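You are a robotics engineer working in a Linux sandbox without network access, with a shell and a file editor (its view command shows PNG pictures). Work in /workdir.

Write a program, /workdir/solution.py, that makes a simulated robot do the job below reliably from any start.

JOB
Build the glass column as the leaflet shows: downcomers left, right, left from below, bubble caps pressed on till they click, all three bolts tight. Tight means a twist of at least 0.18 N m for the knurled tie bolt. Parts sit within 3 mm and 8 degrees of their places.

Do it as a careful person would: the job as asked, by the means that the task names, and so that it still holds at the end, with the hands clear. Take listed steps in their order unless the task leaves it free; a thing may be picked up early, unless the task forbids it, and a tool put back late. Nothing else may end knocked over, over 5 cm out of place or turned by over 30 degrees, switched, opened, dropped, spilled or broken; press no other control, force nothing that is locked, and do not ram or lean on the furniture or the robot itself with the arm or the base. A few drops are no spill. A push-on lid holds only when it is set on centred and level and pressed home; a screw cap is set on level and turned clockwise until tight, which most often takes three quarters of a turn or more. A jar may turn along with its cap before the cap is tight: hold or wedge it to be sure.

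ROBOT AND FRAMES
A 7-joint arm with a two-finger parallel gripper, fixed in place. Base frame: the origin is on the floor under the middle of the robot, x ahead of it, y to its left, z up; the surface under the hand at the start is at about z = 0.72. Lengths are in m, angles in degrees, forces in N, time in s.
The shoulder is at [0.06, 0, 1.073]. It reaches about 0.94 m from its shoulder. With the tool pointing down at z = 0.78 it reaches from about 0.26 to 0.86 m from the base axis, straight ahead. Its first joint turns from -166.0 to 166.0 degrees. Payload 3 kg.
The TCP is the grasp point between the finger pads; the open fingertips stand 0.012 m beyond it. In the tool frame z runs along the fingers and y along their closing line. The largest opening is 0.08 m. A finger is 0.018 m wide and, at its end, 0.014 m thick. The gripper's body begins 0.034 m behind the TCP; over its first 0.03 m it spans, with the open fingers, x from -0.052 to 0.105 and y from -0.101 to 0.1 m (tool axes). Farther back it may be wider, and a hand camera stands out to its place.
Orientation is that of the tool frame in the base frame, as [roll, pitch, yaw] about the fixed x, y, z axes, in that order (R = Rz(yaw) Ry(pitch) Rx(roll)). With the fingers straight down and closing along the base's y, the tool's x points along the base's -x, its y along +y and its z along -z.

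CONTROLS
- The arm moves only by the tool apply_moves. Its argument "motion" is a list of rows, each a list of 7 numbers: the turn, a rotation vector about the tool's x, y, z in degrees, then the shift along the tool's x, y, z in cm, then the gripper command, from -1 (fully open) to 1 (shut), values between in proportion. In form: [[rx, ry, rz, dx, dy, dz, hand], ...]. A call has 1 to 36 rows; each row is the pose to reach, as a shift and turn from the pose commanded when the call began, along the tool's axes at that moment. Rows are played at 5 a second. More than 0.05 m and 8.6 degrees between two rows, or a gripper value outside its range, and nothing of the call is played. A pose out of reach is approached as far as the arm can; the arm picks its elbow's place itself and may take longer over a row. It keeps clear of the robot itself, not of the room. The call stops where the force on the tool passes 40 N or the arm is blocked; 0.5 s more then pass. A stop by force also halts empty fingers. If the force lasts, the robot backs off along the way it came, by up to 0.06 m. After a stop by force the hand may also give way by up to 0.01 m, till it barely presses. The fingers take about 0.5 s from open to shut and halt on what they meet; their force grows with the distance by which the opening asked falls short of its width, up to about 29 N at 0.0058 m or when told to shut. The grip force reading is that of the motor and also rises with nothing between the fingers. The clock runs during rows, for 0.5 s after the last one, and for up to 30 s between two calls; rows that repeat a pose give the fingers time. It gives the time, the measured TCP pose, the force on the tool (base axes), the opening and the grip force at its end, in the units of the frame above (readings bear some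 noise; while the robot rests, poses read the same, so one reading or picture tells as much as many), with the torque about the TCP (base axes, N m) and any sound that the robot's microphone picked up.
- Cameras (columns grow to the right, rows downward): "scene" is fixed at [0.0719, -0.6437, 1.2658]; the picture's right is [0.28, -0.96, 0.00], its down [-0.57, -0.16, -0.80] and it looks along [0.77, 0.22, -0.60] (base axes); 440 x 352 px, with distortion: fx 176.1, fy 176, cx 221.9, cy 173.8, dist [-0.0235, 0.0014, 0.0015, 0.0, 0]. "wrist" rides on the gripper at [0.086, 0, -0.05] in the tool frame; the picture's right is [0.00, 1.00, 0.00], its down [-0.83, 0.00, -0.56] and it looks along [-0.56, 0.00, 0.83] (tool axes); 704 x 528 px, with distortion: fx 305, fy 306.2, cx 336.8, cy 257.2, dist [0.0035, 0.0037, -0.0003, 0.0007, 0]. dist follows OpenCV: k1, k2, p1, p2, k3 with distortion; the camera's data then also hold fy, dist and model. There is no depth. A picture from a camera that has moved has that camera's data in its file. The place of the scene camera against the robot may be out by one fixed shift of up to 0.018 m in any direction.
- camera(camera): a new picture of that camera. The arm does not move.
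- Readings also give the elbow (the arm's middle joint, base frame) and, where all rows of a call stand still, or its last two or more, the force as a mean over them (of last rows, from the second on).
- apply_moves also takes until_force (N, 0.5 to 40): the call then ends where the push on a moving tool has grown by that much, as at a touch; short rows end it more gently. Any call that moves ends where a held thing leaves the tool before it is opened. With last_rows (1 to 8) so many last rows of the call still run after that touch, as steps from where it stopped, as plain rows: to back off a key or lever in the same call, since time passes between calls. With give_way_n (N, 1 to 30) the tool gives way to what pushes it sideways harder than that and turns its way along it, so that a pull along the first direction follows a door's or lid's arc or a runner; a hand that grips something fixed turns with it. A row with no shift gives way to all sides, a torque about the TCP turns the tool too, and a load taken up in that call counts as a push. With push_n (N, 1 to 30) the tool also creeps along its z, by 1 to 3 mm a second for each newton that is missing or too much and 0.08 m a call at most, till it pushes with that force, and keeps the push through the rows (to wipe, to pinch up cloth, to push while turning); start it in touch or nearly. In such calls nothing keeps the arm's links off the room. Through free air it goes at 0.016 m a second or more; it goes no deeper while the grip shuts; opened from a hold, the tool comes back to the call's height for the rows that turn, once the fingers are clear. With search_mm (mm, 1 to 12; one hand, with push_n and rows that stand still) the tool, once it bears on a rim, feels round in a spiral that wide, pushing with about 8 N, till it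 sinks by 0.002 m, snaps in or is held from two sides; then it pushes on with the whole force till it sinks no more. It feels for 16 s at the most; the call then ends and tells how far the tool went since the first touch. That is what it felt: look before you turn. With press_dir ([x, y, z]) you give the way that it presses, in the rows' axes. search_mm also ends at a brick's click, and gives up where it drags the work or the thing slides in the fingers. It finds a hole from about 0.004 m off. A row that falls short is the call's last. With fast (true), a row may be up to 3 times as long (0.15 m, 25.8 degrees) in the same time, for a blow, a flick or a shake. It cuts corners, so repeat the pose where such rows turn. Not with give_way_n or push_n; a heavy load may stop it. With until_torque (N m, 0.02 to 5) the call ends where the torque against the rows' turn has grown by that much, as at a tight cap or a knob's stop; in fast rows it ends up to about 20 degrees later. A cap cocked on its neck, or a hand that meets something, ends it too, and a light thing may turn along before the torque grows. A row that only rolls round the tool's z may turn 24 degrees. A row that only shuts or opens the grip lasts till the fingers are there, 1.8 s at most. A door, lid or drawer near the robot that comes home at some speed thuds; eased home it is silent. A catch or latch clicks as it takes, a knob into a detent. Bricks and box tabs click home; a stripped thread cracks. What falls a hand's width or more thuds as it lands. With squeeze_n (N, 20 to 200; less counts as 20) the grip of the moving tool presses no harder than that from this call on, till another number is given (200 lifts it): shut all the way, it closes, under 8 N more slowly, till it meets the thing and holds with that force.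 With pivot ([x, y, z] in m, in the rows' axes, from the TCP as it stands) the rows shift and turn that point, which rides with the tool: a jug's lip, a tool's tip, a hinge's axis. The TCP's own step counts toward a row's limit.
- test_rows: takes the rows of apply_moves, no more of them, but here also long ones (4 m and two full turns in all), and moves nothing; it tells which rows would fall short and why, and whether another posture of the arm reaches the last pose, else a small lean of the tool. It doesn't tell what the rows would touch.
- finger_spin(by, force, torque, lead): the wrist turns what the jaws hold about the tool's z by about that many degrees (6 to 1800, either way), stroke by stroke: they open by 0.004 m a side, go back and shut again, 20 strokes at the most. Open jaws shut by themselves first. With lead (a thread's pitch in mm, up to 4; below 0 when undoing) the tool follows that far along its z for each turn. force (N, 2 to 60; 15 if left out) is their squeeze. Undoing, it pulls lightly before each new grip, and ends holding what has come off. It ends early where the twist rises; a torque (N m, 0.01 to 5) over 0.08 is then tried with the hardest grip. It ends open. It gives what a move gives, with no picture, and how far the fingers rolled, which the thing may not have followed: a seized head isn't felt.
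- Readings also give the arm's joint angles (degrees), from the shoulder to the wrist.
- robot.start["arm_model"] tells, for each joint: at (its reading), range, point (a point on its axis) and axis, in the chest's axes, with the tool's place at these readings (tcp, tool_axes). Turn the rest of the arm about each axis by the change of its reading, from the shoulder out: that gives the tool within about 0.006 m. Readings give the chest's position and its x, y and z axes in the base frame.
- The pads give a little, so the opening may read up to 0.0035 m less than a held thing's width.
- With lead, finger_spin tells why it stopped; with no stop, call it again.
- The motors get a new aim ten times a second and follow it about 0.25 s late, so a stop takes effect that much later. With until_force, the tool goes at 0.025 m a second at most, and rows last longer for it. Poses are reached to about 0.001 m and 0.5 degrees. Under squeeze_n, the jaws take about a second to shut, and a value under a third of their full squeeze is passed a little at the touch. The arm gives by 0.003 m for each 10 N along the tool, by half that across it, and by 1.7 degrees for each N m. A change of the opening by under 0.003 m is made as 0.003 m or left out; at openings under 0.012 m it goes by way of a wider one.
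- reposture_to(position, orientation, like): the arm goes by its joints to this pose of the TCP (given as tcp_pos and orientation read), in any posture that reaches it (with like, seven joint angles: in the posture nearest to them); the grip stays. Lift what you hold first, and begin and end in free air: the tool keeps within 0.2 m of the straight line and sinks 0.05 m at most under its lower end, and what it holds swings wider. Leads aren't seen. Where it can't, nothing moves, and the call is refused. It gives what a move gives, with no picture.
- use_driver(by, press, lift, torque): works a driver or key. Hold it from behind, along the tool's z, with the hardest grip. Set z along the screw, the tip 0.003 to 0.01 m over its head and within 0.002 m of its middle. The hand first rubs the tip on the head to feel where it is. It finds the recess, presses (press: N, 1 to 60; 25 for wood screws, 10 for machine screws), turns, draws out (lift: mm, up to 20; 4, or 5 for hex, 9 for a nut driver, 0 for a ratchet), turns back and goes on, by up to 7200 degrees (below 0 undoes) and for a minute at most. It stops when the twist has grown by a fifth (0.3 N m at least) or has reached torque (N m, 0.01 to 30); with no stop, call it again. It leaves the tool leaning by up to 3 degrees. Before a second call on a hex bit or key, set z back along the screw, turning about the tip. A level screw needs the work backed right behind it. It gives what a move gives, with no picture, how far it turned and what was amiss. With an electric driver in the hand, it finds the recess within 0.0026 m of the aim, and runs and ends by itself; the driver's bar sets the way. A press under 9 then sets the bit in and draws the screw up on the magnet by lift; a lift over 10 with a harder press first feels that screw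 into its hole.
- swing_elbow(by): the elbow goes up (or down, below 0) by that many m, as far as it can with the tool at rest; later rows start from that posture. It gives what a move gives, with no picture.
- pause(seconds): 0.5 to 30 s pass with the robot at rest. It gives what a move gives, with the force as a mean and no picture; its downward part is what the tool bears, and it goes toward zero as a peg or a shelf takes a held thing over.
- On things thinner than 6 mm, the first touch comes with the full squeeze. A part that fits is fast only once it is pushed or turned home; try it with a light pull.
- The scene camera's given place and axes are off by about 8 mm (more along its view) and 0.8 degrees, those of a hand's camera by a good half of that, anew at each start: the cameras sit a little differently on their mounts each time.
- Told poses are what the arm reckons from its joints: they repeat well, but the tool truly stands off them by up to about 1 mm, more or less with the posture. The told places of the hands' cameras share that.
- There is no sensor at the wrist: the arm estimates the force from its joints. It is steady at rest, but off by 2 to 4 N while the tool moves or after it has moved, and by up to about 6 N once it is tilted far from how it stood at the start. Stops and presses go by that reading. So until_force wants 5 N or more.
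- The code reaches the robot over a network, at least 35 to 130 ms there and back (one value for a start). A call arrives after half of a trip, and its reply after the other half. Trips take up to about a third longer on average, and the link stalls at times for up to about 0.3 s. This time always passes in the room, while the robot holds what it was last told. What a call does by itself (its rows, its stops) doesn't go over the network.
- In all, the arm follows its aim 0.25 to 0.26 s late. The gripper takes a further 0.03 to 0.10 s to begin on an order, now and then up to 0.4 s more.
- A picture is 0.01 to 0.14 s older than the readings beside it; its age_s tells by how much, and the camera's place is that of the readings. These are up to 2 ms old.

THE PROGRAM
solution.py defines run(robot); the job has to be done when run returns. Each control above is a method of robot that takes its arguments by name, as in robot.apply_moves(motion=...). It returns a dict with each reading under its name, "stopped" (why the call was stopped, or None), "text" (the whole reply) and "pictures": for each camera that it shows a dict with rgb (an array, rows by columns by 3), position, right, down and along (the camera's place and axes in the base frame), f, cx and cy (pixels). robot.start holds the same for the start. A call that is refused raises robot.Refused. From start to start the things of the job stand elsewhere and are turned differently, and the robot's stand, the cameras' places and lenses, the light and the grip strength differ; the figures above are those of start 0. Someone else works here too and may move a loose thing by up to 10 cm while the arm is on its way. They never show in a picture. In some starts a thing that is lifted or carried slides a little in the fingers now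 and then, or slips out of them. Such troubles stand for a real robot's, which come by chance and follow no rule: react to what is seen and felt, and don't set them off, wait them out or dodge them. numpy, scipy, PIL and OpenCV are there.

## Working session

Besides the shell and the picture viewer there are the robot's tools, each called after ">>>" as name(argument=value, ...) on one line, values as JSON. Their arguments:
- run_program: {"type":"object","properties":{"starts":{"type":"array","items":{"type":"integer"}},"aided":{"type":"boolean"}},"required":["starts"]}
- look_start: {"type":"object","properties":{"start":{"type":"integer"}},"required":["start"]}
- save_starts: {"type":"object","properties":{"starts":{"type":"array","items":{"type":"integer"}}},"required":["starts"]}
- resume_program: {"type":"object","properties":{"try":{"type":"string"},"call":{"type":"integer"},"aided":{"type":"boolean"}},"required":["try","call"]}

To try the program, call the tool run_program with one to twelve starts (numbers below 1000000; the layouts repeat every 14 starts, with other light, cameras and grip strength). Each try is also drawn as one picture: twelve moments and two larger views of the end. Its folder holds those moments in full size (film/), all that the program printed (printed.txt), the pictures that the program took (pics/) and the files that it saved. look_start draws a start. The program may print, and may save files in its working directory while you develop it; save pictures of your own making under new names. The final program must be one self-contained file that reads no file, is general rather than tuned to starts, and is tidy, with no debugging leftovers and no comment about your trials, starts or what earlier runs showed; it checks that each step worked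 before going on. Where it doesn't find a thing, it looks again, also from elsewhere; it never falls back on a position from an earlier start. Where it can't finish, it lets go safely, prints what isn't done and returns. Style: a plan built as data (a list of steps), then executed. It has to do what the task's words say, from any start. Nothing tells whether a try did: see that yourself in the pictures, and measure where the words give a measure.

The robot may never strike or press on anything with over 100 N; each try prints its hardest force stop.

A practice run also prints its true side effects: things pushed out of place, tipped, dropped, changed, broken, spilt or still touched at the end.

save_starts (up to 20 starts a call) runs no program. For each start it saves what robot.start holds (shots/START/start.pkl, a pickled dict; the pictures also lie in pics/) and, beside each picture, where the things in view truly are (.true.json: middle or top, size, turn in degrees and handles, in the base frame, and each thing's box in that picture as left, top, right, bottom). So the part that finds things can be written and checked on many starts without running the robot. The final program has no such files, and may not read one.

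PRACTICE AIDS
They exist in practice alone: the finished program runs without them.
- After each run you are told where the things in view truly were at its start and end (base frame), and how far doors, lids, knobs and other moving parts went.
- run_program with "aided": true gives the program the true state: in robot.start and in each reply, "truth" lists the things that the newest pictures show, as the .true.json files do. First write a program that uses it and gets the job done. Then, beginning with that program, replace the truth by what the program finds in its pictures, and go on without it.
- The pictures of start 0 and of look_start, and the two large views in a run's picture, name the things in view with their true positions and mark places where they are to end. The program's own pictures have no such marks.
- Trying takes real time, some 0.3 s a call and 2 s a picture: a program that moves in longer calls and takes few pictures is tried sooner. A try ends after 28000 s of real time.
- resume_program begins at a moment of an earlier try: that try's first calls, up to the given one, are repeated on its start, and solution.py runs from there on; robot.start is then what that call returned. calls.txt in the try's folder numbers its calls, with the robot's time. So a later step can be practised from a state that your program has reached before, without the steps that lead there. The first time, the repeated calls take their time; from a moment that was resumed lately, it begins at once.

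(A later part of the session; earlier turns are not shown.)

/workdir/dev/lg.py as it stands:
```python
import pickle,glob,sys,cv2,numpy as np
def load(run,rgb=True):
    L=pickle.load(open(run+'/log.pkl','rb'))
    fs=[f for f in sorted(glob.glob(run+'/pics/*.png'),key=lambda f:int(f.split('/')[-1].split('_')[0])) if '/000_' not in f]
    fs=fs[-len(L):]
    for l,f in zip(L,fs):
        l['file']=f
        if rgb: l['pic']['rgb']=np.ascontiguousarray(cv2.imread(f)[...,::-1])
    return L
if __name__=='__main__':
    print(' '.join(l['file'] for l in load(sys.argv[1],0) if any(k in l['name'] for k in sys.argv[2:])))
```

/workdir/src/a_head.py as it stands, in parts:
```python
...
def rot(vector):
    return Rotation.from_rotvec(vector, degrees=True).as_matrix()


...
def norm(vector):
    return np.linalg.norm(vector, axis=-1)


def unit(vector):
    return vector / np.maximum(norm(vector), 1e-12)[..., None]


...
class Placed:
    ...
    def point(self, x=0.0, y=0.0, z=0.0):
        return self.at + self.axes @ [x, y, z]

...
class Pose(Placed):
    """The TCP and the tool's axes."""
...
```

```bash
cd /workdir; cat src/g_job.py; cat dev/hook.py
```

```text
# ---------------------------------------------------------------- the job

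STOCK = {FLANGE: 1, PLATE: 3, BOLT: 3, GLASS: 4, THERMOMETER: 1, DOWNCOMER: 3, CAP: 3}
COLUMN = Shape("column", drums=[(0, 65, 16, 186), (0, 14, 186, 196)])
CALIBRATION_VIEWS = [  # (x, y, z) from the foot, heading, lean
    ((0.02, 0, 0.1), 0, 0), ((0, -0.02, 0.1), -80, 0), ((0, 0.02, 0.1), 90, 0), ((0, 0.02, 0.1), 90, -25)]
SURVEY_VIEWS = ([((0.04, y, 0.25), 160, -15) for y in (0.0, -0.24, 0.3)]
                + [((-0.04, y, 0.24), 0, -15) for y in (0.36, 0.18, 0.0, -0.16, -0.32)])


@dataclass(frozen=True)
class Seat:
    """Where a part belongs: on which other, where on that (mm), how far it goes in (mm), how it is turned."""
    name: str
    shape: Shape
    on: str
    offset: tuple
    depth: float
    yaw: float = 0.0


class Builder:
    def __init__(self, robot):
        self.arm, self.board = Arm(robot), None
        self.built, self.loose, self.held = {}, [], None

    # ---- looking

    def things(self, but=None):
        return [thing for thing in [*self.built.values(), *self.loose] if thing is not but]

    def room(self, but=None):
        return Room(self.arm, self.board, self.things(but))

    def look_from(self, frame, place, heading, lean):
        self.arm.go(Pose(np.array(place), attitude(heading, lean)).carried_by(frame))
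        return self.arm.look()

    def find_board(self):
        arm = self.arm
        foot, height = find_foot(arm.look()), max(arm.aim.at[2], TABLE + 0.33)
        for heading in (0, -40, 40, -75, 75):
            if not foot:
                arm.go(Pose(level(arm.shoulder + 0.45 * toward(heading), height), attitude(heading)))
                foot = find_foot(arm.look())
        if foot:
            arm.go(Pose(level(foot.point(x=-0.05), height), attitude(foot.yaw)))
            overview = self.look_from(foot, (-0.02, 0, 0.2), 0, 0)
            foot = find_foot(overview)
        if not foot:
            raise Trouble("the foot is nowhere to be seen")
        arm.mount, foot = calibrate([overview] + [self.look_from(foot, *view) for view in CALIBRATION_VIEWS], foot)
        trace("mount", arm.mount, foot)  # dev
        if foot.score < 0.6:
            raise Trouble("the views of the foot don't agree")
        self.board, self.built = Board(foot), {"foot": foot}

    def survey(self):
        """Looks the whole board over and lists the parts that aren't built in yet."""
        self.arm.opening = WIDE
        self.arm.go(self.arm.aim.raised(max(self.board.frame.at[2] + 0.25 - self.arm.aim.at[2], 0)))
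        views = [self.look_from(self.board.frame, *view) for view in SURVEY_VIEWS]
        built, self.loose = [replace(thing, shape=plain(FOOT)) if thing.shape is FOOT else thing for thing in self.built.values()], []
        for shape, count in STOCK.items():
            count -= sum(thing.shape is shape for thing in built)
            if count:
                self.loose += find(views, self.board, shape, count, built + self.loose)
        trace("survey", len(self.loose), *self.loose)  # dev

    def measure(self, views, thing):
        """A thing's pose from close views."""
        others, shape = self.board.holders + self.things(thing), thing.shape
        fitted = recognise(views, replace(thing, shape=plain(shape)) if shape.period == 360 else thing, others)
        if shape.period == 360:
            fitted = best_turn(views, replace(fitted, shape=shape), 1, others)
        lean = 3
        if np.radians(fitted.tilt) * max(2 * shape.radius, shape.height) < 0.0015:
            fitted, lean = fitted.turned(turn_onto(fitted.axes[:, 2], UP), fitted.middle), 0
        return locate(views, fitted, [2, 2, 2, lean, lean, 3], pivot=fitted.middle, others=others)

    def examine(self, thing, grasp):
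        """Looks closely at a loose thing, ending above the pose to grasp it; returns it as it is now."""
        self.arm.opening = max(open_for(thing.shape), 0.04)
        near = grasp.raised(0.035)
        self.travel(self.room(thing).second_view(near, self.arm.opening))
        views = [self.arm.look()]
        self.arm.go(near)
        seen = self.measure(views + [self.arm.look()], thing)
        trace("examined", seen)  # dev
        self.loose.remove(thing)
        if seen.score < 0.4:
            self.loose = []
            raise Trouble(f"the {thing.shape.name} is no longer where it was")
        self.loose.append(seen)
        return seen

    # ---- handling

    def travel(self, pose):
        self.arm.go(*self.room().route(self.arm.aim, pose, max(self.arm.opening, self.arm.width), self.held))

    def holds(self):
        return self.held is not None and abs(self.arm.width + 0.001 - self.held.shape.grip[0] * MM) < 0.003

    def take(self, thing, grasp):
        arm = self.arm
        arm.opening = open_for(thing.shape)
        arm.go(*self.room(thing).route(arm.aim, grasp.raised(0.03), arm.width))
        if not arm.feel(grasp, 0.005):
            self.loose = []
            raise Trouble(f"the fingers met something above the {thing.shape.name}")
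        self.loose.remove(thing)
        held = thing.seen_from(Pose(arm.pose.at, grasp.axes))
        self.held = replace(held, at=held.at * [1, 0, 1])
        arm.grip(SHUT)
        if not self.holds():
            raise Trouble(f"the fingers did not close on the {thing.shape.name}")
        arm.go(arm.aim.raised(0.05 if thing.shape is BOLT else 0.025), step=0.012)

    def check_hold(self):
        """Looks at how the part sits in the fingers now."""
        if not self.holds():
            raise Trouble(f"the {self.held.shape.name} has left the fingers")
        view = self.arm.look()
        thing = self.held.carried_by(view.pose)
        kept = locate([view], thing, [0.05, 0.05, 0, 0, 0, 0], frame=view.pose.axes)
        slid = locate([view], thing, [3, 0.05, 3, 0, 3, 0], 6, view.pose.axes, view.pose.point(z=PAD))
        trace("in hand", thing, kept, slid)  # dev
        if slid.score > kept.score + 0.2:
            self.held = slid.seen_from(view.pose)

    def pose_for(self, goal, like):
        """The tool's pose, close to a given one, that brings the held part to a goal."""
        pose = like.turned(turn_onto(self.held.carried_by(like).axes[:, 2], goal.axes[:, 2]), like.at)
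        return pose.shifted(goal.at - self.held.carried_by(pose).at)

    def insert(self, goal, like, depth, slack):
        """Lowers the held part by depth into its place, to within slack; where it meets a rim, it tries beside."""
        arm = self.arm
        self.travel(self.pose_for(goal, like).shifted(goal.axes[:, 2] * (depth + 0.012)))
        for nudge in [0 * UP, 0 * UP, *circle(0.0012, 4), *circle(0.0022, 6)]:
            self.check_hold()
            home, unloaded = self.pose_for(goal.shifted(nudge), like), arm.force
            arm.go(home.shifted(goal.axes[:, 2] * (depth + 0.004)))
            if depth < 0.03 or (arm.feel(home.shifted(goal.axes[:, 2] * (depth - 0.008)))
                                and arm.feel(home.shifted(goal.axes[:, 2] * 0.006), 0.02)):
                arm.feel(home.raised(-0.001))
            short = arm.pose.at[2] - home.at[2]
            trace("lowered", (arm.pose.at - home.at) * 1000, arm.force - unloaded)  # dev
            arm.relax(unloaded)
            if short < slack and self.holds():
                return home
            arm.go(home.shifted(goal.axes[:, 2] * (depth + 0.012)), step=0.015)
        raise Trouble(f"the {goal.shape.name} does not go into its place")

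    def press(self, done):
        """Pushes down harder and harder until done() holds. The arm yields outward, so it aims a little inward."""
        arm, start = self.arm, self.arm.aim
        way = -UP - 0.2 * unit(level(start.at - arm.shoulder))
        for depth in (0.004, 0.0055, 0.007, 0.0085, 0.01):
            if not done():
                arm.play(arm.between(arm.aim, start.shifted(way * depth), 0.0015))
                trace("pressed", (arm.pose.at - start.at) * 1000, arm.force, arm.heard)  # dev
        if arm.aim is not start:
            arm.play([replace(start, at=level(start.at, arm.pose.at[2]))] * 3)
        return done()

    def release(self):
        shape, self.held = self.held.shape, None
        self.arm.grip(open_for(shape))
        self.arm.go(self.arm.aim.raised(0.035), step=0.015)

    def set_down(self, place, like):
        self.insert(place, like, 0.0, 0.004)
        self.loose.append(self.held.carried_by(self.arm.pose))
        self.release()

    def make_handy(self, thing):
        """Stands a thing up in the open, or slides a glass that is out of reach nearer."""
        if thing.tilt > 30:
            thing.axes = yawed(bearing(thing.axes[:, 2])) @ rot([0, thing.tilt, 0])
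        room = self.room(thing)
        for place in room.free_places(thing)[:40:8]:
            grasp = room.transfer(thing, place, keyed=False)[1]
            if grasp:
                thing = self.examine(thing, grasp)
                if thing.tilt > 30:
                    thing.axes = yawed(bearing(thing.axes[:, 2])) @ rot([0, thing.tilt, 0])
                _, grasp, like = room.transfer(thing, place, keyed=False)
            if grasp:
                self.take(thing, grasp)
                return self.set_down(place, like)
        start = thing.shape is GLASS and room.pull(thing)[0]
        if start:
            thing = self.examine(thing, start)
            start, end = room.pull(thing)
        if not start:
            self.loose = []
            raise Trouble(f"the hand can't get at the {thing.shape.name}")
        self.arm.opening = SHUT
        self.travel(start.raised(0.03))
        if self.arm.feel(start, 0.005) and self.arm.feel(end, 0.01):
            thing.at = thing.at + end.at - start.at
        clear = self.arm.aim.shifted(unit(start.at - end.at) * 0.007)
        self.arm.go(clear, clear.raised(0.04))

    def fetch(self, goal):
        """Takes the handiest part for a goal. Returns the tool's pose to put it there."""
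        for _ in range(3):
            if not any(thing.shape is goal.shape for thing in self.loose):
                self.survey()
            ways = [(thing, *self.room(thing).transfer(thing, goal)) for thing in self.loose if thing.shape is goal.shape]
            if not ways:
                raise Trouble(f"no {goal.shape.name} is to be seen")
            thing, _, grasp, like = min(ways, key=lambda way: min(way[1], 99) + 3 * norm(way[0].at - self.arm.shoulder))
            if grasp and thing.tilt < 30:
                thing = self.examine(thing, grasp)
                cost, grasp, like = self.room(thing).transfer(thing, goal)
                trace("way", cost, grasp, like)  # dev
            if grasp and thing.tilt < 30:
                self.take(thing, grasp)
                self.check_hold()
                return like
            self.make_handy(thing)
        raise Trouble(f"the {goal.shape.name} can't be taken")

    def let_go(self):
        """Frees the hand: a part that it still holds is set down in the open."""
        if self.holds():
            thing = self.held.carried_by(self.arm.aim)
            try:
                self.set_down(self.room().free_places(thing)[0], self.arm.aim)
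            except Trouble as trouble:
                print(f"  {trouble}")
        if self.held:
            self.loose = []
            self.release()

    # ---- the steps

    def goal(self, seat):
        foot, under = self.built["foot"], self.built[seat.on]
        at = under.at + yawed(under.yaw) @ seat.offset * MM
        if seat.shape in (GLASS, PLATE, FLANGE):
            astray = level(at - foot.at)
            at = at - unit(astray) * min(norm(astray), 0.0005)
        if seat.shape is BOLT:
            tip = foot.point(*np.array(seat.offset[:2]) * MM, 0.014)
            return Thing(BOLT, tip, turn_onto(UP, at - tip))
        return Thing(seat.shape, at, yawed(foot.yaw + seat.yaw if seat.shape.period else under.yaw))

    def clear_thermometer(self):
        """Moves the thermometer beforehand if the finished column would stand in the hand's way."""
        foot = self.built["foot"]
        for thing in [thing for thing in self.loose if thing.shape is THERMOMETER]:
            room = Room(self.arm, self.board, [foot, replace(foot, shape=COLUMN)])
            if room.transfer(thing, room.free_places(thing)[0], keyed=False)[0] > 2:
                self.make_handy(thing)

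    def fit(self, seat):
        arm, goal = self.arm, self.goal(seat)
        like = self.fetch(goal)
        arm.heard = ""
        pushed = seat.shape in (CAP, THERMOMETER)
        home = self.insert(goal, like, seat.depth * MM, 0.006 if pushed else 0.0018)
        if seat.shape is CAP and not self.press(lambda: "snap" in arm.heard or "click" in arm.heard):
            trace("NO SNAP")  # dev
        if seat.shape is THERMOMETER:
            self.press(lambda: arm.pose.at[2] - home.at[2] < 0.001)
        goal = self.held.carried_by(arm.pose) if seat.shape is GLASS else goal
        self.release()
        arm.opening = max(arm.opening, 0.04)
        views = [arm.look()]
        arm.go(self.room().second_view(arm.aim, arm.opening))
        seen = self.measure([arm.look()] + views, goal)
        trace("placed", seen, (seen.at - goal.at) * 1000, wrap(seen.yaw - goal.yaw))  # dev
        if seat.shape in (GLASS, CAP) or seen.score < 0.3:
            seen = goal
        if norm(seen.middle - goal.middle) > 0.003 or seen.tilt > 5:
            self.loose.append(seen)
            raise Trouble(f"the {seat.name} does not sit in its place")
        self.built[seat.name] = seen

    def stroke(self, bolt, angle):
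        """Turns a bolt clockwise from above. Returns the twist that the fingers bore at the end."""
        arm = self.arm
        start = Pose(bolt.top + 0.002 * UP, attitude(bearing(bolt.at - arm.shoulder) + 45 + angle / 2))
        arm.opening = open_for(BOLT)
        if norm(arm.aim.at - start.at) > 0.005:
            self.travel(start.raised(0.025))
            if not arm.feel(start, 0.005):
                raise Trouble("the fingers met something above a bolt")
        else:
            arm.play(arm.between(arm.aim, start, turn=23) + [start], fast=True)
        arm.grip(SHUT, squeeze_n=30)
        if abs(arm.width - 0.025) > 0.003:
            raise Trouble("the fingers did not close on a bolt's knob")
        sink = -UP * MM * angle / 360
        end = start.spun(angle).shifted(sink)
        arm.play(arm.between(arm.aim, end, turn=23) + [end], fast=True)
        twist, wound = arm.moment[2], arm.pose
        arm.grip(open_for(BOLT))
        twist -= arm.moment[2]
        trace("stroke", angle, twist, rotvec(wound.axes.T @ arm.pose.axes)[2], rotvec(wound.axes.T @ end.axes)[2], arm.heard)  # dev
        if twist < 0.2:
            bolt.at = bolt.at + sink
        return twist

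    def tighten(self, names):
        """Runs the bolts down and then tightens them in turn, a little at a time, so that the flange stays level."""
        bolts = [self.built[name] for name in names]
        for bolt in bolts:
            for _ in range(7):
                self.stroke(bolt, 270)
        for _ in range(12):
            twists = [self.stroke(bolt, 66) for bolt in bolts]
            self.arm.look()  # dev
            trace("round", *bolts, self.built["flange"], self.built["foot"])  # dev
            if min(twists) > 0.2:
                return self.arm.go(self.arm.aim.raised(0.04))
        raise Trouble("the bolts do not get tight")


def make_plan():
    """The leaflet's steps as (what it is, the builder's method, its arguments)."""
    seats, under, offset = [], "foot", (0, 0, 20)
    for tier, side in enumerate((90, -90, 90), 1):
        seats += [Seat(f"glass {tier}", GLASS, under, offset, 5),
                  Seat(f"plate {tier}", PLATE, f"glass {tier}", (0, 0, 29), 5, side),
                  Seat(f"downcomer {tier}", DOWNCOMER, f"plate {tier}", (DOWNCOMER_OFFSET, 0, -8), 16),
                  Seat(f"cap {tier}", CAP, f"plate {tier}", (0, 0, 8), 14)]
        under, offset = f"plate {tier}", (0, 0, 8)
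    bolts = [Seat(f"bolt {k}", BOLT, "flange", (x, y, 10), 156) for k, (x, y, _) in enumerate(LOBES, 1)]
    seats += [Seat("glass 4", GLASS, under, offset, 5), Seat("flange", FLANGE, "glass 4", (0, 0, 29), 5), *bolts]
    thermometer = Seat("thermometer", THERMOMETER, "flange", (0, 0, 17), 19, 123)
    return [("find the foot", Builder.find_board, ()),
            ("find the parts", Builder.survey, ()),
            ("make room to take the thermometer", Builder.clear_thermometer, ()),
            *[(f"fit {seat.name}", Builder.fit, (seat,)) for seat in seats],
            ("tighten the bolts", Builder.tighten, ([bolt.name for bolt in bolts],)),
            ("fit the thermometer", Builder.fit, (thermometer,))]


def attempt(builder, step, tries=4):
    """Does a step, afresh after each trouble. Tells whether it worked."""
    title, method, arguments = step
    for _ in range(tries):
        print(title)
        try:
            method(builder, *arguments)
            return True
        except (Trouble, builder.arm.robot.Refused) as trouble:
            print(f"  {trouble}")
            builder.let_go()
    return False


def run(robot):
    robot = Spy(robot)  # dev
    builder, plan = Builder(robot), make_plan()
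    plan = resumed(builder, plan)  # dev
    while plan and attempt(builder, plan[0]):
        plan.pop(0)
        checkpoint(builder, plan)  # dev
    builder.arm.play(builder.arm.between(builder.arm.aim, builder.arm.aim.raised(0.08)))
    print("not done: " + ", ".join(title for title, _, _ in plan) if plan else "the column is built")


# ================= development aids
import pickle, base64, time
np.set_printoptions(suppress=True,precision=2,linewidth=250)
_K={'stopped','text','time_s','tcp_pos','orientation','wrist_force','moment','width','finger_force','joint angles','elbow','chest position','chest axes','pictures','truth',"joints allow a turn about the tool's z of",'mean force','arm_model','stops so far'}
class Spy:
    def __init__(s,r):
        global SPY; SPY=s; s.r=r; s.Refused=r.Refused; s.log=[]; s.n=0; s.moves=[]; s.off=np.zeros(3); s.cps={}
        s.start=r.start if 'tcp_pos' in r.start else r.pause(seconds=.5); s.n+='tcp_pos' not in r.start
        s.o=s.start; s.truth=r.start.get('truth') or []; s.b=None
    def apply_moves(s,**k):
        s.n+=1; o=s.o=s.r.apply_moves(**k)
        s.moves.append((s.n,k,{a:b for a,b in o.items() if a not in('pictures','truth','text')}))
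        x={a:b for a,b in o.items() if a not in _K and not a.startswith('stopped in')}
        if (o['stopped'] and 'as much as was asked' not in o['stopped']) or (x and x!={'heard':'snap'}): print('   ! call',s.n,o['stopped'],x,o['tcp_pos'],o['wrist_force'],o['width'])
        return o
    def camera(s,**k):
        s.n+=1; o=s.r.camera(**k); s.truth=o.get('truth') or []; h=s.b and s.b.held
        s.log.append(dict(name='%d'%s.n,n=s.n,pic={a:b for a,b in o['pictures']['wrist'].items() if a!='rgb'},truth=s.truth,o={a:b for a,b in s.o.items() if a not in('pictures','truth')},mount=s.b and s.b.arm.mount,lens=s.b.arm.lens,held=h and _pack(h),off=s.off))
        pickle.dump(s.log,open('log.pkl','wb')); return o
    def __getattr__(s,n):
        def f(**k): s.n+=1; return getattr(s.r,n)(**k)
        return f
def _fmt(x):
    if isinstance(x,Thing):
        t='%s%s s%d t%.1f'%(x.shape.name[:4],(x.at*1000).round(1).tolist(),x.score*100,x.tilt)
        c=x.middle+(x.axes[:,0]*{'flange':.013,'foot':.005}.get(x.shape.name,0))-SPY.off
        T=[q for q in SPY.truth if x.shape.name in q['name']]
        if T:
            q=min(T,key=lambda q:norm(c-q['centre'])); t+=' err%s T%d'%(((c-q['centre'])*1000).round(1).tolist(),q['tilt'])
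            if x.shape.period or x.shape is BOLT: t+=' y%.0f/%.0f'%(x.yaw,q['yaw'])
        return t.replace(', ',',')+';'
    if isinstance(x,Pose): return 'h%.0f l%.0f'%(wrap(bearing(x.axes[:,1])-90),np.degrees(np.arcsin(-x.axes[2,0])))
    return '%.2f'%x if isinstance(x,float) else str(x)
def trace(*a):
    if a[0]=='mount':
        SPY.off=min((a[2].at-level(p,.732) for p in [[.64,.11]]+[yawed(-45)@[.64,y,0] for y in(.16,.11,.01)]),key=norm); a+=(SPY.off*1000,)
    if SPY.log: SPY.log[-1]['name']+=' '+a[0]
    print('    .',SPY.n,'%.0fs'%SPY.o['time_s'],*map(_fmt,a))
def _pack(t): return (t.shape.name,t.at,t.axes,t.score)
def _unpack(p): return Thing(globals()[p[0].upper()],*p[1:])
def checkpoint(b,plan):
    extra={k:v for k,v in vars(b).items() if k not in('arm','board','built','loose','held')}
    SPY.cps[SPY.n]=dict(n=SPY.n,left=len(plan),next=plan and plan[0][0],mount=b.arm.mount,lens=b.arm.lens,off=SPY.off,opening=b.arm.opening,board=_pack(b.board.frame),built={k:_pack(t) for k,t in b.built.items()},loose=[_pack(t) for t in b.loose],extra=extra)
    pickle.dump(SPY.cps,open('cps.pkl','wb')); pickle.dump(SPY.moves,open('moves.pkl','wb')); pickle.dump(SPY.log,open('log.pkl','wb'))
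def resumed(b,plan):
    SPY.b=b
    if RESUME:
        c=pickle.loads(base64.b64decode(RESUME)); SPY.n+=c['n']; SPY.off=c['off']
        b.arm.mount=c['mount']; b.arm.lens=c['lens']; b.arm.opening=c['opening']; b.board=Board(_unpack(c['board'])); b.built={k:_unpack(t) for k,t in c['built'].items()}; b.loose=[_unpack(t) for t in c['loose']]; vars(b).update(c['extra'])
        plan=plan[-c['left']:]
    return plan[:STEPS]
_run=run
def run(robot):
    import sys,traceback
    out=sys.stdout; sys.stdout=open('trace.txt','w',buffering=1)
    try: _run(robot)
    except Exception: traceback.print_exc(file=sys.stdout)
    finally:
        sys.stdout.close(); sys.stdout=out; pickle.dump(SPY.moves,open('moves.pkl','wb'))
        L=open('trace.txt').read().splitlines()
        print('\n'.join([l[:160] for l in L[:-1] if l.startswith('  ') and not l.startswith('    .')][-12:]+[L[-1][:100]]))
```

```bash
cd /workdir; ls dev runs; cat dev/common.py dev/tr.py dev/mv.py dev/t_plan.py dev/layouts.py; nproc; free -g
```

```text
dev:
cal.pkl
cal0.py
common.py
hook.py
layouts.py
lg.py
lib0.py
lib1.py
mont.py
mv.py
pc.py
pr.sh
slides.py
t_cal.py
t_dbg.py
t_dim.py
t_find.py
t_held.py
t_plan.py
t_shape.py
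tr.py
vis.py

runs:
002_start1
003_start7
004_start7
006_start12
007_start7
008_start7
009_start7
010_start7
011_start0
011_start1
011_start11
011_start13
011_start2
011_start3
011_start4
011_start5
011_start6
011_start9
012_start0
012_start12
013_start0
013_start1
013_start12
013_start9
import glob,pickle,os,sys,json
import numpy as np
for f in sorted(glob.glob('/workdir/src/[a-y]_*.py')): exec(compile(open(f).read(),f,'exec'))
from lg import load
from vis import save
np.set_printoptions(suppress=True,precision=2,linewidth=200)
LENS=np.array([.086,0,-.05])
def mkview(l,m=np.zeros(6)):
    o=l['o']; v=View(l['pic'],LENS if l.get('lens') is None else l['lens'],m,Pose(np.array(o['tcp_pos']),Rotation.from_euler('xyz',o['orientation'],degrees=True).as_matrix()),o['width']); v.tcp,v.tool=v.pose.at,v.pose.axes; v.l=l; return v
def kit_of(s):
    s%=14
    if s in(0,13): return level(yawed(-45)@[.64,.16,0],.732),-45
    if s==2: return level(yawed(-45)@[.64,.11,0],.732),-45
    if s in(6,8,9): return level(yawed(-45)@[.64,.01,0],.732),-45
    return np.array([.64,.11,.732]),0
def startno(r): return int(r.rstrip('/').split('start')[-1])
def overlay(v,things,size=400,pad=1.25,others=(),label=''):
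    uv=[];cu=[]
    for t in things:
        P,T,O,C=outline(t,v,others); uv.append(v.project(t.at+P@t.axes.T)); cu.append(C)
    uv=np.vstack(uv); cu=np.concatenate(cu)
    if len(uv)==0: return np.zeros((size,size,3),np.uint8)
    c=(uv.min(0)+uv.max(0))/2; h=max(22,(uv.max(0)-uv.min(0)).max()/2*pad); s=size/2/h
    M=np.array([[-s,0,size/2+s*c[0]],[0,-s,size/2+s*c[1]]])
    im=cv2.warpAffine(v.picture['rgb'],M,(size,size),flags=cv2.INTER_CUBIC)
    for p,k in zip(uv@M[:,:2].T+M[:,2],cu): cv2.circle(im,(int(p[0]*16),int(p[1]*16)),20,[(0,255,0),(0,80,255),(255,255,0),(255,0,0),(0,255,255)][k],-1,cv2.LINE_AA,4)
    cv2.putText(im,label,(3,14),0,.45,(255,0,255)); return im
def grid(ims,cols):
    ims=ims+[ims[0]*0]*(-len(ims)%cols)
    return np.vstack([np.hstack(ims[i:i+cols]) for i in range(0,len(ims),cols)])
"""tr.py RUN [from to] [grep]: compact trace"""
import sys,re
a,b=(int(sys.argv[2]),int(sys.argv[3])) if len(sys.argv)>3 else (0,1e9); n=0
for l in open(f'/workdir/runs/{sys.argv[1]}/trace.txt'):
    m=re.match(r' +(?:\.|! call) (\d+)',l)
    if m: n=int(m[1])
    if not a<=n<=b or (len(sys.argv)>4 and not re.search(sys.argv[4],l)): continue
    l=re.sub(r'(\b(?!err)[a-z]{3,4})\[[^\]]*\]',r'\1',l); l=re.sub(r'^ +\. (\d+) \d+s',r'\1',l).replace(' t0.0','').replace(' T0','').replace('err','')
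    print(re.sub(' +',' ',l.rstrip())[:230])
import sys,pickle,numpy as np
for n,k,o in pickle.load(open(f'/workdir/runs/{sys.argv[1]}/moves.pkl','rb')):
    if int(sys.argv[2])<=n<=int(sys.argv[3]):
        m=k.pop('motion'); print(n,len(m),np.round(m[-1],2).tolist(),k or '',(np.array(o['tcp_pos'])*1000).round(1).tolist(),o['orientation'],'F',o['wrist_force'],'w',o['width'],(o['stopped'] or '')[11:40],o.get('heard',''),*([o['joint angles'],o['elbow']] if len(sys.argv)>4 else []))
from common import *
from layouts import truth_of
import time
class R: pass
def fmt(x): return 'none' if x is None else 'h%.0f l%.0f'%(wrap(bearing(x.axes[:,1])-90-yaw),np.degrees(np.arcsin(-x.axes[2,0])))
for s in map(int,sys.argv[1:]):
    r=R(); r.start=pickle.load(open(f'../shots/{s}/start.pkl','rb')); b=Builder(r); O,yaw=kit_of(s); t0=time.time()
    f=find_foot(View(r.start['pictures']['wrist'],LENS,np.zeros(6),b.arm.pose,.08))
    out=['foot %s %.0f s%.2f'%((f.at-O)*1000//1,wrap(f.yaw-yaw),f.score) if f else 'NOFOOT']
    foot=Thing(FOOT,O,yawed(yaw)); b.board=Board(foot); b.built={'foot':foot}
    for t in truth_of(s):
        for sh in (GLASS,CAP,DOWNCOMER,THERMOMETER,PLATE):
            if sh.name in t['name']:
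                ax=yawed(t['yaw']-147*(sh is THERMOMETER))
                if t['tilt']>10: ax=yawed(yaw+(90 if sh is GLASS else 180))@rot([0,t['tilt'],0])
                b.loose.append(Thing(sh,np.array(t['centre'])-ax[:,2]*sh.height/2,ax))
    b.loose+=[Thing(BOLT,h.at) for h in b.board.holders_of[BOLT]]+[Thing(FLANGE,foot.point(-.005,-.345,.007),foot.axes)]
    th=[t for t in b.loose if t.shape is THERMOMETER][0]
    room=Room(b.arm,b.board,[foot,replace(foot,shape=COLUMN)]); c=room.transfer(th,room.free_places(th)[0],False)[0]
    if c>2:
        room=b.room(th); pl=room.free_places(th)[0]; w=room.transfer(th,pl,False); out.append('PARK %.1f %.1f %s>%s at %s'%(c,w[0],fmt(w[1]),fmt(w[2]),foot.local(pl.at)*1000//1)); b.loose.remove(th); b.loose.append(pl)
    for _,m,a in make_plan():
        if m is not Builder.fit: continue
        goal=b.goal(a[0]); ways=[(t,*b.room(t).transfer(t,goal)) for t in b.loose if t.shape is goal.shape]
        t,c,g,l=min(ways,key=lambda w:min(w[1],99)+3*norm(w[0].at-b.arm.shoulder))
        out.append('%s %.1f %s>%s'%(a[0].name[:2],c,fmt(g),fmt(l).split()[0])+(' PULL '+fmt(b.room(t).pull(t)[0]) if g is None and t.shape is GLASS else ''))
        b.loose.remove(t); b.built[a[0].name]=goal; b.arm.aim=l or b.arm.aim
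    print(s,' | '.join(out).replace(' l0','').replace(' l-0',''),'%.0fs'%(time.time()-t0),flush=True)
from common import *
def truth_of(s):
    th={}
    for c in('wrist','scene'):
        for t in json.load(open(f'/workdir/shots/{s%14}/pics/000_{c}.true.json'))['things']: th[(t['name'],tuple(t['centre']))]=t
    for r in glob.glob(f'/workdir/runs/011_start{s%14}'):
        for l in load(r,0):
            for t in l['truth'] or []: th[(t['name'],tuple(t['centre']))]=t
    return [th[k] for k in sorted(th)]
if __name__=='__main__':
  for s in range(14):
    O,yaw=kit_of(s); out={}
    for t in truth_of(s):
        c=(np.array(t['centre'])-O)@yawed(yaw)*1000
        n=t['name'].split()[-1]
        if n in('plate','bolt','flange'): out.setdefault(n,[]).append(''); continue
        out.setdefault(n,[]).append('(%d,%d%s)'%(round(c[0]),round(c[1]),' t%d y%d'%(t['tilt'],t['yaw']-yaw) if t['tilt']>2 or n=='thermometer' else ''))
    print(s,' '.join(k[:4]+(''.join(v) or str(len(v))) for k,v in out.items()))
2
               total        used        free      shared  buff/cache   available
Mem:               3           0           3           0           0           3
Swap:              0           0           0
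```

View /workdir/start0/pics/000_scene.png

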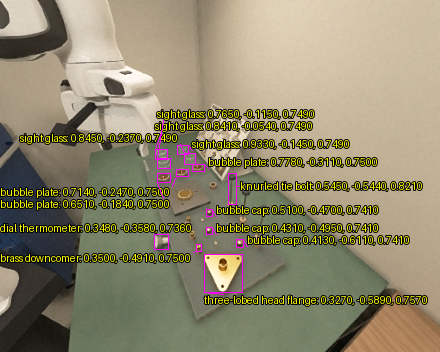

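```bash
cd /workdir/dev; python - <<'E'
import pickle,numpy as np
np.set_printoptions(suppress=True,precision=3,linewidth=200)
s=pickle.load(open('../shots/0/start.pkl','rb'))
print({k:v for k,v in s.items() if k not in('pictures','text','arm_model')})
m=s['arm_model']
print(m if not isinstance(m,dict) else '\n'.join(f'{k}: {v}' for k,v in m.items()))
for r in ('013_start1','013_start12'):
    M=pickle.load(open(f'../runs/{r}/moves.pkl','rb'))
    print(r)
    for n,k,o in M[::9][:28]:
        p=np.array(o['tcp_pos']);e=np.array(o['elbow']);sh=np.array([.06,0,1.073])
        d=(p-sh);d[2]=0;d/=np.linalg.norm(d)
        print(n,p,np.round(o['orientation']),np.round(o['joint angles']),'side %.3f'%np.cross(d,e-sh)[2],o.get("joints allow a turn about the tool's z of"))
E
```

```text
{'stopped': None, 'time_s': 0.0, 'tcp_pos': [0.3337, -0.3519, 1.0931], 'orientation': [179.9, 0.0, -179.9], 'wrist_force': [0.0, 0.0, 0.0], 'moment': [0.0, 0.0, 0.0], 'width': 0.0801, 'finger_force': 0.0, 'joint angles': [1.0, -28.4, -47.6, 134.3, -22.3, 67.5, -34.0], 'elbow': [-0.0399, -0.063, 1.3771], 'chest position': [0.0001, -0.0001, 1.0729], 'chest axes': [[1.0, 0.0, 0.0], [0.0, 1.0, 0.0], [0.0, 0.0, 1.0]]}
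at: [1.02, -28.38, -47.57, 134.26, -22.32, 67.46, -33.97]
range: [[-164.0, 164.0], [-99.0, 99.0], [-164.0, 164.0], [6.0, 174.0], [-164.0, 164.0], [-33.0, 179.0], [-209.0, 119.0]]
point: [[0.06, 0.0, 0.0], [0.06, 0.0, 0.0], [-0.0902, -0.0027, 0.278], [-0.0401, -0.0627, 0.3045], [0.2609, -0.3028, 0.2273], [0.2609, -0.3028, 0.2273], [0.3339, -0.3519, 0.1202]]
axis: [[0.0, 0.0, 1.0], [-0.0179, 0.9998, 0.0], [-0.4752, -0.0085, 0.8798], [0.6373, 0.6862, 0.3508], [0.7662, -0.515, -0.3844], [0.558, 0.8298, 0.0003], [-0.0007, 0.0009, -1.0]]
slides: [False, False, False, False, False, False, False]
tcp: [0.3338, -0.3518, 0.0202]
tool_axes: [[-1.0, -0.001, 0.0007], [-0.001, 1.0, 0.0009], [-0.0007, 0.0009, -1.0]]
013_start1
2 [0.585 0.108 1.11 ] [-180.    0.  180.] [ 29.  -4. -17. 117.  -1.  67.  12.] side -0.006 [100.0, -220.0]
17 [ 0.679 -0.131  0.983] [180. -15. -20.] [  -4.   14.   -7.  119.   -1.   33. -171.] side 0.009 [330.0, -40.0]
34 [0.653 0.524 0.796] [ 180.    8. -105.] [ 41.  63.  -1.  62.   7.  48. -38.] side -0.003 [170.0, -190.0]
46 [0.639 0.108 0.782] [ 180.    8. -135.] [ 20.  34.  -8. 121.  25.  21. -55.] side 0.028 [200.0, -210.0]
60 [0.64  0.109 0.826] [-180.   -0. -120.] [ 25.  30. -14. 118.  12.  34. -57.] side 0.036 [200.0, -190.0]
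74 [ 0.595 -0.097  0.77 ] [-180.   -0. -120.] [  6.  32. -14. 126.  19.  24. -83.] side 0.047 [230.0, -180.0]
86 [0.64  0.197 0.864] [-180.    0.  -90.] [ 27.  28.  -8. 114.   6.  39. -75.] side 0.019 [220.0, -170.0]
100 [0.641 0.11  0.811] [-180.   -0.  -90.] [ 19.  31.  -8. 118.   7.  32. -84.] side 0.021 [230.0, -170.0]
110 [0.641 0.179 0.865] [180.  -0. -90.] [ 24.  27.  -7. 114.   4.  39. -75.] side 0.015 [230.0, -170.0]
124 [0.64  0.111 0.82 ] [180.  22. 105.] [ 63.  45. -48. 118.  18.  34.  84.] side 0.170 [60.0, -330.0]
137 [0.68  0.279 0.791] [ 180.    0. -121.] [ 31.  45.  -8.  95.   9.  40. -40.] side 0.024 [180.0, -200.0]
152 [ 0.595 -0.041  0.801] [-180.    0. -105.] [  8.  26. -12. 129.  12.  25. -88.] side 0.030 [240.0, -170.0]
164 [0.64  0.162 0.902] [180.  -0. -90.] [ 22.  22.  -7. 116.   3.  43. -76.] side 0.012 [230.0, -140.0]
178 [0.64  0.114 0.863] [180. -29. -90.] [ 57.  38. -43. 112.  -3.  49. -68.] side 0.136 [220.0, -160.0]
188 [0.64  0.116 0.846] [-180.  -28.  -90.] [ 56.  39. -41. 112.  -3.  47. -68.] side 0.136 [220.0, -160.0]
201 [0.765 0.376 0.762] [180. -22. 105.] [ 37.  79. -32.  44.  59.  67.  78.] side 0.010 [40.0, -290.0]
215 [0.77  0.279 0.803] [-180.   -2.  165.] [ 41.  66. -34.  62.  36.  63.  22.] side 0.063 [100.0, -250.0]
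227 [0.64  0.109 0.917] [-180.    0.  180.] [ 56.  27. -48. 117.  27.  47.  -7.] side 0.095 [140.0, -220.0]
242 [0.641 0.127 0.902] [180.  -0. -90.] [ 40.  23. -28. 117.  15.  43. -88.] side 0.053 [230.0, -130.0]
256 [0.607 0.464 0.974] [-180.  -15. -165.] [ 56.  52. -31.  58.  28.  91.  13.] side 0.037 [110.0, -230.0]
272 [ 0.746 -0.011  0.785] [-180.  -22.  -15.] [  10.   44.  -10.  109.    3.    7. -164.] side 0.036 [330.0, -90.0]
284 [0.608 0.463 0.975] [-180.  -15. -165.] [ 51.  50. -22.  58.  21.  89.  16.] side 0.024 [110.0, -240.0]
299 [ 0.679 -0.131  0.983] [180. -15. -20.] [   8.   15.  -21.  118.    5.   33. -175.] side 0.027 [330.0, -40.0]
315 [ 0.749 -0.011  0.891] [180. -30. -15.] [  12.   31.  -14.  116.  -10.    6. -153.] side 0.033 [330.0, -90.0]
328 [0.64  0.111 0.886] [-180.  -22.  -90.] [ 56.  32. -42. 114.   0.  47. -74.] side 0.115 [230.0, -150.0]
340 [0.766 0.492 0.798] [-180.  -29.   30.] [  34.   71.    1.   56.   -7.   25. -170.] side -0.002 [310.0, -50.0]
352 [0.64  0.113 0.927] [-180.  -30.  -90.] [ 64.  33. -50. 111.  -5.  55. -70.] side 0.133 [230.0, -150.0]
366 [ 0.635 -0.236  0.912] [ 180.   -0. -135.] [ 21.  33. -47. 109.  31.  51. -87.] side 0.105 [220.0, -140.0]
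013_start12
2 [0.589 0.108 1.119] [-180.    0.  180.] [ -8.  -3.  19. 115.   1.  68.  11.] side 0.006 [100.0, -220.0]
17 [ 0.68  -0.131  0.981] [180. -15. -20.] [ -42.   17.   31.  118.  -19.   34. -159.] side -0.042 [290.0, -70.0]
34 [0.666 0.379 0.793] [-180.    0. -135.] [ 18.  52.  17.  84. -19.  46.  -3.] side -0.047 [150.0, -220.0]
46 [0.641 0.11  0.812] [ 180.    0. -150.] [ -3.  32.  13. 118. -13.  32. -11.] side -0.036 [170.0, -230.0]
60 [0.641 0.109 0.825] [-180.   -0. -105.] [ -9.  31.  20. 118. -18.  34. -52.] side -0.051 [220.0, -180.0]
74 [ 0.596 -0.041  0.77 ] [ 180.    0. -105.] [-19.  31.  12. 128. -17.  23. -67.] side -0.040 [240.0, -170.0]
87 [0.624 0.062 0.806] [179.   1. -90.] [-14.  30.  19. 122. -17.  31. -72.] side -0.053 [240.0, -160.0]
100 [0.642 0.112 0.83 ] [-180.    0.  -90.] [-11.  31.  22. 118. -19.  35. -66.] side -0.057 [230.0, -160.0]
112 [0.641 0.113 0.83 ] [-180.    0.  -90.] [-11.  31.  22. 118. -19.  35. -66.] side -0.057 [230.0, -170.0]
124 [0.644 0.112 0.83 ] [-180.    0.  -90.] [-11.  31.  22. 117. -19.  35. -66.] side -0.056 [230.0, -160.0]
136 [0.64  0.112 0.83 ] [-180.    0.  -90.] [-11.  30.  22. 118. -19.  35. -66.] side -0.056 [230.0, -170.0]
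147 [0.641 0.18  0.862] [-180.    0.  -90.] [ -6.  29.  24. 114. -18.  40. -61.] side -0.055 [230.0, -170.0]
161 [0.641 0.109 0.816] [180.  -0. -90.] [-11.  32.  21. 117. -21.  34. -66.] side -0.058 [230.0, -170.0]
174 [0.681 0.278 0.79 ] [ 180.   -0. -120.] [ 10.  47.  16.  94. -18.  42. -26.] side -0.048 [180.0, -200.0]
189 [ 0.596 -0.096  0.799] [-180.   -0. -135.] [-23.  28.  11. 127. -12.  26. -46.] side -0.031 [210.0, -190.0]
200 [0.642 0.091 0.88 ] [180.  -0. -90.] [-15.  24.  24. 118. -16.  40. -70.] side -0.049 [230.0, -160.0]
214 [0.643 0.109 0.87 ] [180.  -1. -90.] [-14.  26.  25. 117. -18.  40. -66.] side -0.054 [230.0, -170.0]
224 [0.642 0.11  0.845] [180.  -1. -90.] [-13.  29.  24. 117. -20.  38. -65.] side -0.058 [230.0, -170.0]
237 [0.766 0.378 0.785] [ 180.    8. -135.] [ 19.  67.  15.  58. -15.  49. -12.] side -0.031 [140.0, -210.0]
251 [0.772 0.279 0.802] [ 180.   -1. -165.] [ 14.  62.  12.  63. -12.  58.  11.] side -0.024 [120.0, -230.0]
263 [0.642 0.11  0.917] [-180.    0. -135.] [-10.  20.  21. 118. -10.  44. -28.] side -0.035 [160.0, -210.0]
278 [0.643 0.127 0.902] [180.   0. -90.] [-12.  23.  25. 117. -13.  43. -69.] side -0.046 [200.0, -170.0]
291 [ 0.671 -0.151  0.751] [-178.    9. -165.] [-21.  42.   6. 113.  -5.  17. -27.] side -0.025 [190.0, -220.0]
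302 [0.641 0.108 0.882] [-180.   -0.  -90.] [-15.  25.  26. 118. -17.  40. -68.] side -0.054 [230.0, -160.0]
315 [0.763 0.473 0.761] [ 180.   22. -150.] [ 29.  76.   9.  49. -16.  34.  12.] side -0.015 [120.0, -230.0]
328 [ 0.696 -0.201  0.825] [ 180.   -0. -150.] [-34.  41.  18.  99. -17.  43. -37.] side -0.050 [190.0, -190.0]
341 [0.645 0.11  0.938] [ 180.    1. -150.] [-20.  20.  32. 117. -14.  46. -10.] side -0.052 [140.0, -220.0]
353 [0.645 0.112 0.937] [ 180.   -1. -150.] [-19.  21.  32. 115. -14.  49.  -9.] side -0.051 [140.0, -220.0]
```

```bash
cd /workdir/dev; python layouts.py; ls ../runs/013_start1 ../runs/013_start1/film
```

```text
0 down(-45,-260)(-45,-205)(-33,-139) cap(84,-300)(15,-205)(53,-132) plat3 ther(-141,-167 t65 y205) bolt3 glas(-18,300)(-7,396)(125,270)(122,397) flan1
1 down(-45,-260)(-45,-205)(-45,-150) cap(0,-204)(98,-287)(109,-121) plat3 foot(5,0) boar(30,0) leaf(298,289) ther(172,-67 t0 y-88) bolt3 glas(0,314)(14,417)(125,270)(129,385) flan1
2 down(-45,-260)(-45,-205)(-45,-150) cap(15,-260)(15,-205)(15,-150) plat3 ther(-50,256 t0 y-6) bolt1 glas(25,270)(-20,380)(144,273)(146,383) flan1
3 down(-45,-260)(-45,-150)(-41,-191 t5 y13) cap(-11,-143)(15,-260)(15,-205) plat3 foot(5,0) leaf(305,280) ther(69,-225 t0 y-138) bolt3 glas(-16,297)(34,408)(125,270)(150,385) flan1
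4 down(-45,-260)(-45,-205)(-27,-110) cap(15,-260)(15,-205)(67,-121) plat3 foot(5,0) boar(30,0) leaf(305,280) ther(-110,-81 t0 y16) bolt3 glas(-1,368)(45,274)(102,408)(125,270) flan1
5 down(-45,-260)(-45,-205)(-45,-150) cap(-13,-202)(15,-260)(76,-118) plat3 foot(5,0) boar(30,0) leaf(305,277) ther(164,-51 t0 y-67) bolt3 glas(-29,255)(42,375)(125,270)(156,362) flan1
6 down(-45,-260)(-45,-205)(-45,-150) cap(-1,-250)(15,-205)(73,-124) plat3 ther(147,-84 t0 y72) bolt2 glas(-5,263)(0,387)(143,265)(125,365) flan1
7 down(-45,-260)(-45,-205)(-45,-150) cap(-14,-165)(15,-260)(15,-205) plat3 ther(162,2 t6 y-3) bolt1 glas(-9,380)(34,276)(113,408)(136,263) flan1
8 down(-45,-260)(-45,-205)(-45,-150) cap(-9,-247)(15,-205)(10,-134) plat3 ther(127,33 t0 y92) bolt1 glas(-14,265)(5,377)(125,270)(125,365) flan1
9 down(-45,-260)(-45,-205)(-28,-107) cap(15,-260)(15,-205)(15,-150) plat3 foot(5,0) leaf(305,280) ther(174,-11 t0 y201) bolt3 glas(25,270)(125,270)(6,408)(162,421 t18 y80) flan1
10 down(-45,-260)(-45,-205)(-45,-150) cap(15,-260)(15,-205)(107,-117) plat3 ther(166,54 t0 y-47) bolt1 glas(-21,361)(7,251)(125,270)(149,391) flan1
11 down(-45,-260)(-45,-205)(-45,-150) cap(-3,-125)(15,-260)(15,-205) plat3 foot(5,0) leaf(306,275) ther(-140,-172 t65 y95) bolt3 glas(18,416)(44,254)(142,401)(156,257) flan1
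12 down(-45,-260)(-45,-205)(-45,-150) cap(-17,-116)(15,-205)(32,-259) plat3 ther(-112,-237 t0 y-59) bolt1 glas(25,270)(40,348)(125,270)(125,365) flan1
13 down(-45,-260)(-45,-205)(-45,-150) cap(15,-260)(15,-205)(4,-138) plat3 ther(146,-97 t0 y89) bolt1 glas(-2,274)(-23,384)(125,270)(125,365) flan1
../runs/013_start1:
calls.txt
cps.pkl
film
film.png
log.pkl
moves.pkl
pics
printed.txt
solution.py
trace.txt

../runs/013_start1/film:
00_0s.png
01_25s.png
02_78s.png
03_102s.png
04_147s.png
05_185s.png
06_258s.png
07_319s.png
08_445s.png
09_562s.png
10_732s.png
11_798s.png
```

```bash
cd /workdir/dev; cat > /tmp/a.py <<'E'
from common import *
S=np.array([.06,0,1.073])
def limbs(pose):
    back=pose.point(z=-.207); z=pose.axes[:,2]
    axle=unit(np.cross(back-S,z)); w=back-.088*np.cross(z,axle); d=norm(w-S)
    a=np.degrees(np.arccos(np.clip((d*d+.3928**2-.3266**2)/(2*d*.3928),-1,1)))+12.1
    f=rot(axle*a)@unit(S-w)
    return w,axle,f,np.degrees(np.arctan2(np.cross(f,-z)@axle,f@-z))
for r in ('013_start1','013_start0'):
    M=pickle.load(open(f'../runs/{r}/moves.pkl','rb'))
    print(r)
    for n,k,o in M[::23]+[m for m in M if any('leant' in x for x in m[2])][:2]:
        p=Pose(np.array(o['tcp_pos']),Rotation.from_euler('xyz',o['orientation'],degrees=True).as_matrix())
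        w,axle,f,q6=limbs(p)
        print(n,p.at,np.round(o['joint angles']),'q6 %.0f'%q6,w,axle,[(x,o[x]) for x in o if 'leant' in x])
E
PYTHONPATH=. python /tmp/a.py; python tr.py 013_start0 0 400 '^ *[a-z!]|examined' | cut -c1-150 | head -70
```

```text
find the foot
find the parts
make room to take the thermometer
 ! call 35 None {'out of reach, approached as far as the arm can': 'row 2 (row 2: joint 2, 5 at its end (1 is at the shoulder); short by 0.012 m and 1
36 examined ther s88 t65.3 [-1.0,0.9,0.7] T65 y17/160;
 ! call 38 None {'out of reach, approached as far as the arm can': 'row 2 (row 2: joint 2, 5 at its end (1 is at the shoulder); short by 0.006 m and 1
 the fingers did not close on the thermometer
make room to take the thermometer
fit glass 1
63 examined glas s88 [-0.7,1.3,1.4];
fit plate 1
82 examined plat s74 [-1.2,1.0,1.1] y45/45;
fit downcomer 1
100 examined down s96 [-0.7,1.3,1.0];
fit cap 1
118 examined cap s73 [-0.3,0.6,0.7];
fit glass 2
143 examined glas s9 [54.1,-11.1,0.6];
 the glass is no longer where it was
fit glass 2
165 examined glas s86 [-0.4,0.8,1.6];
fit plate 2
184 examined plat s74 [-0.5,0.4,1.1] y-136/-135;
fit downcomer 2
202 examined down s94 [-1.0,1.2,1.4];
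fit cap 2
221 examined cap s66 t7.7 [-1.2,0.9,0.9];
 the cap does not go into its place
fit cap 2
285 examined cap s55 [-0.4,0.6,0.7];
 ! call 288 stopped in row 2: the held thing left the tool; the commanded pose is now the measured one {} [0.4603, -0.2436, 0.7504] [-1.8, -1.2, 2.0] 
 the fingers did not close on the cap
fit cap 2
312 examined cap s64 [-1.2,0.9,0.9];
 the cap has left the fingers
fit cap 2
 ! call 355 stopped in row 11: the force on the tool passed its limit at 56 N (the readings are from after the stop); the commanded pose is now the me
 the arm was stopped on its way
not done: fit cap 2, fit glass 3, fit plate 3, fit downcomer 3, fit cap 3, fit glass 4, fit flange, fit bolt 1, fit bolt 2, fit bolt 3, tighten the boTraceback (most recent call last):
  File "/tmp/a.py", line 1, in <module>
    from common import *
  File "/workdir/dev/common.py", line 3, in <module>
    for f in sorted(glob.glob('/workdir/src/[a-y]_*.py')): exec(compile(open(f).read(),f,'exec'))
                                                           ~~~~^^^^^^^^^^^^^^^^^^^^^^^^^^^^^^^^^^
  File "/workdir/src/a_head.py", line 6, in <module>
    import cv2
ModuleNotFoundError: No module named 'cv2'
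```

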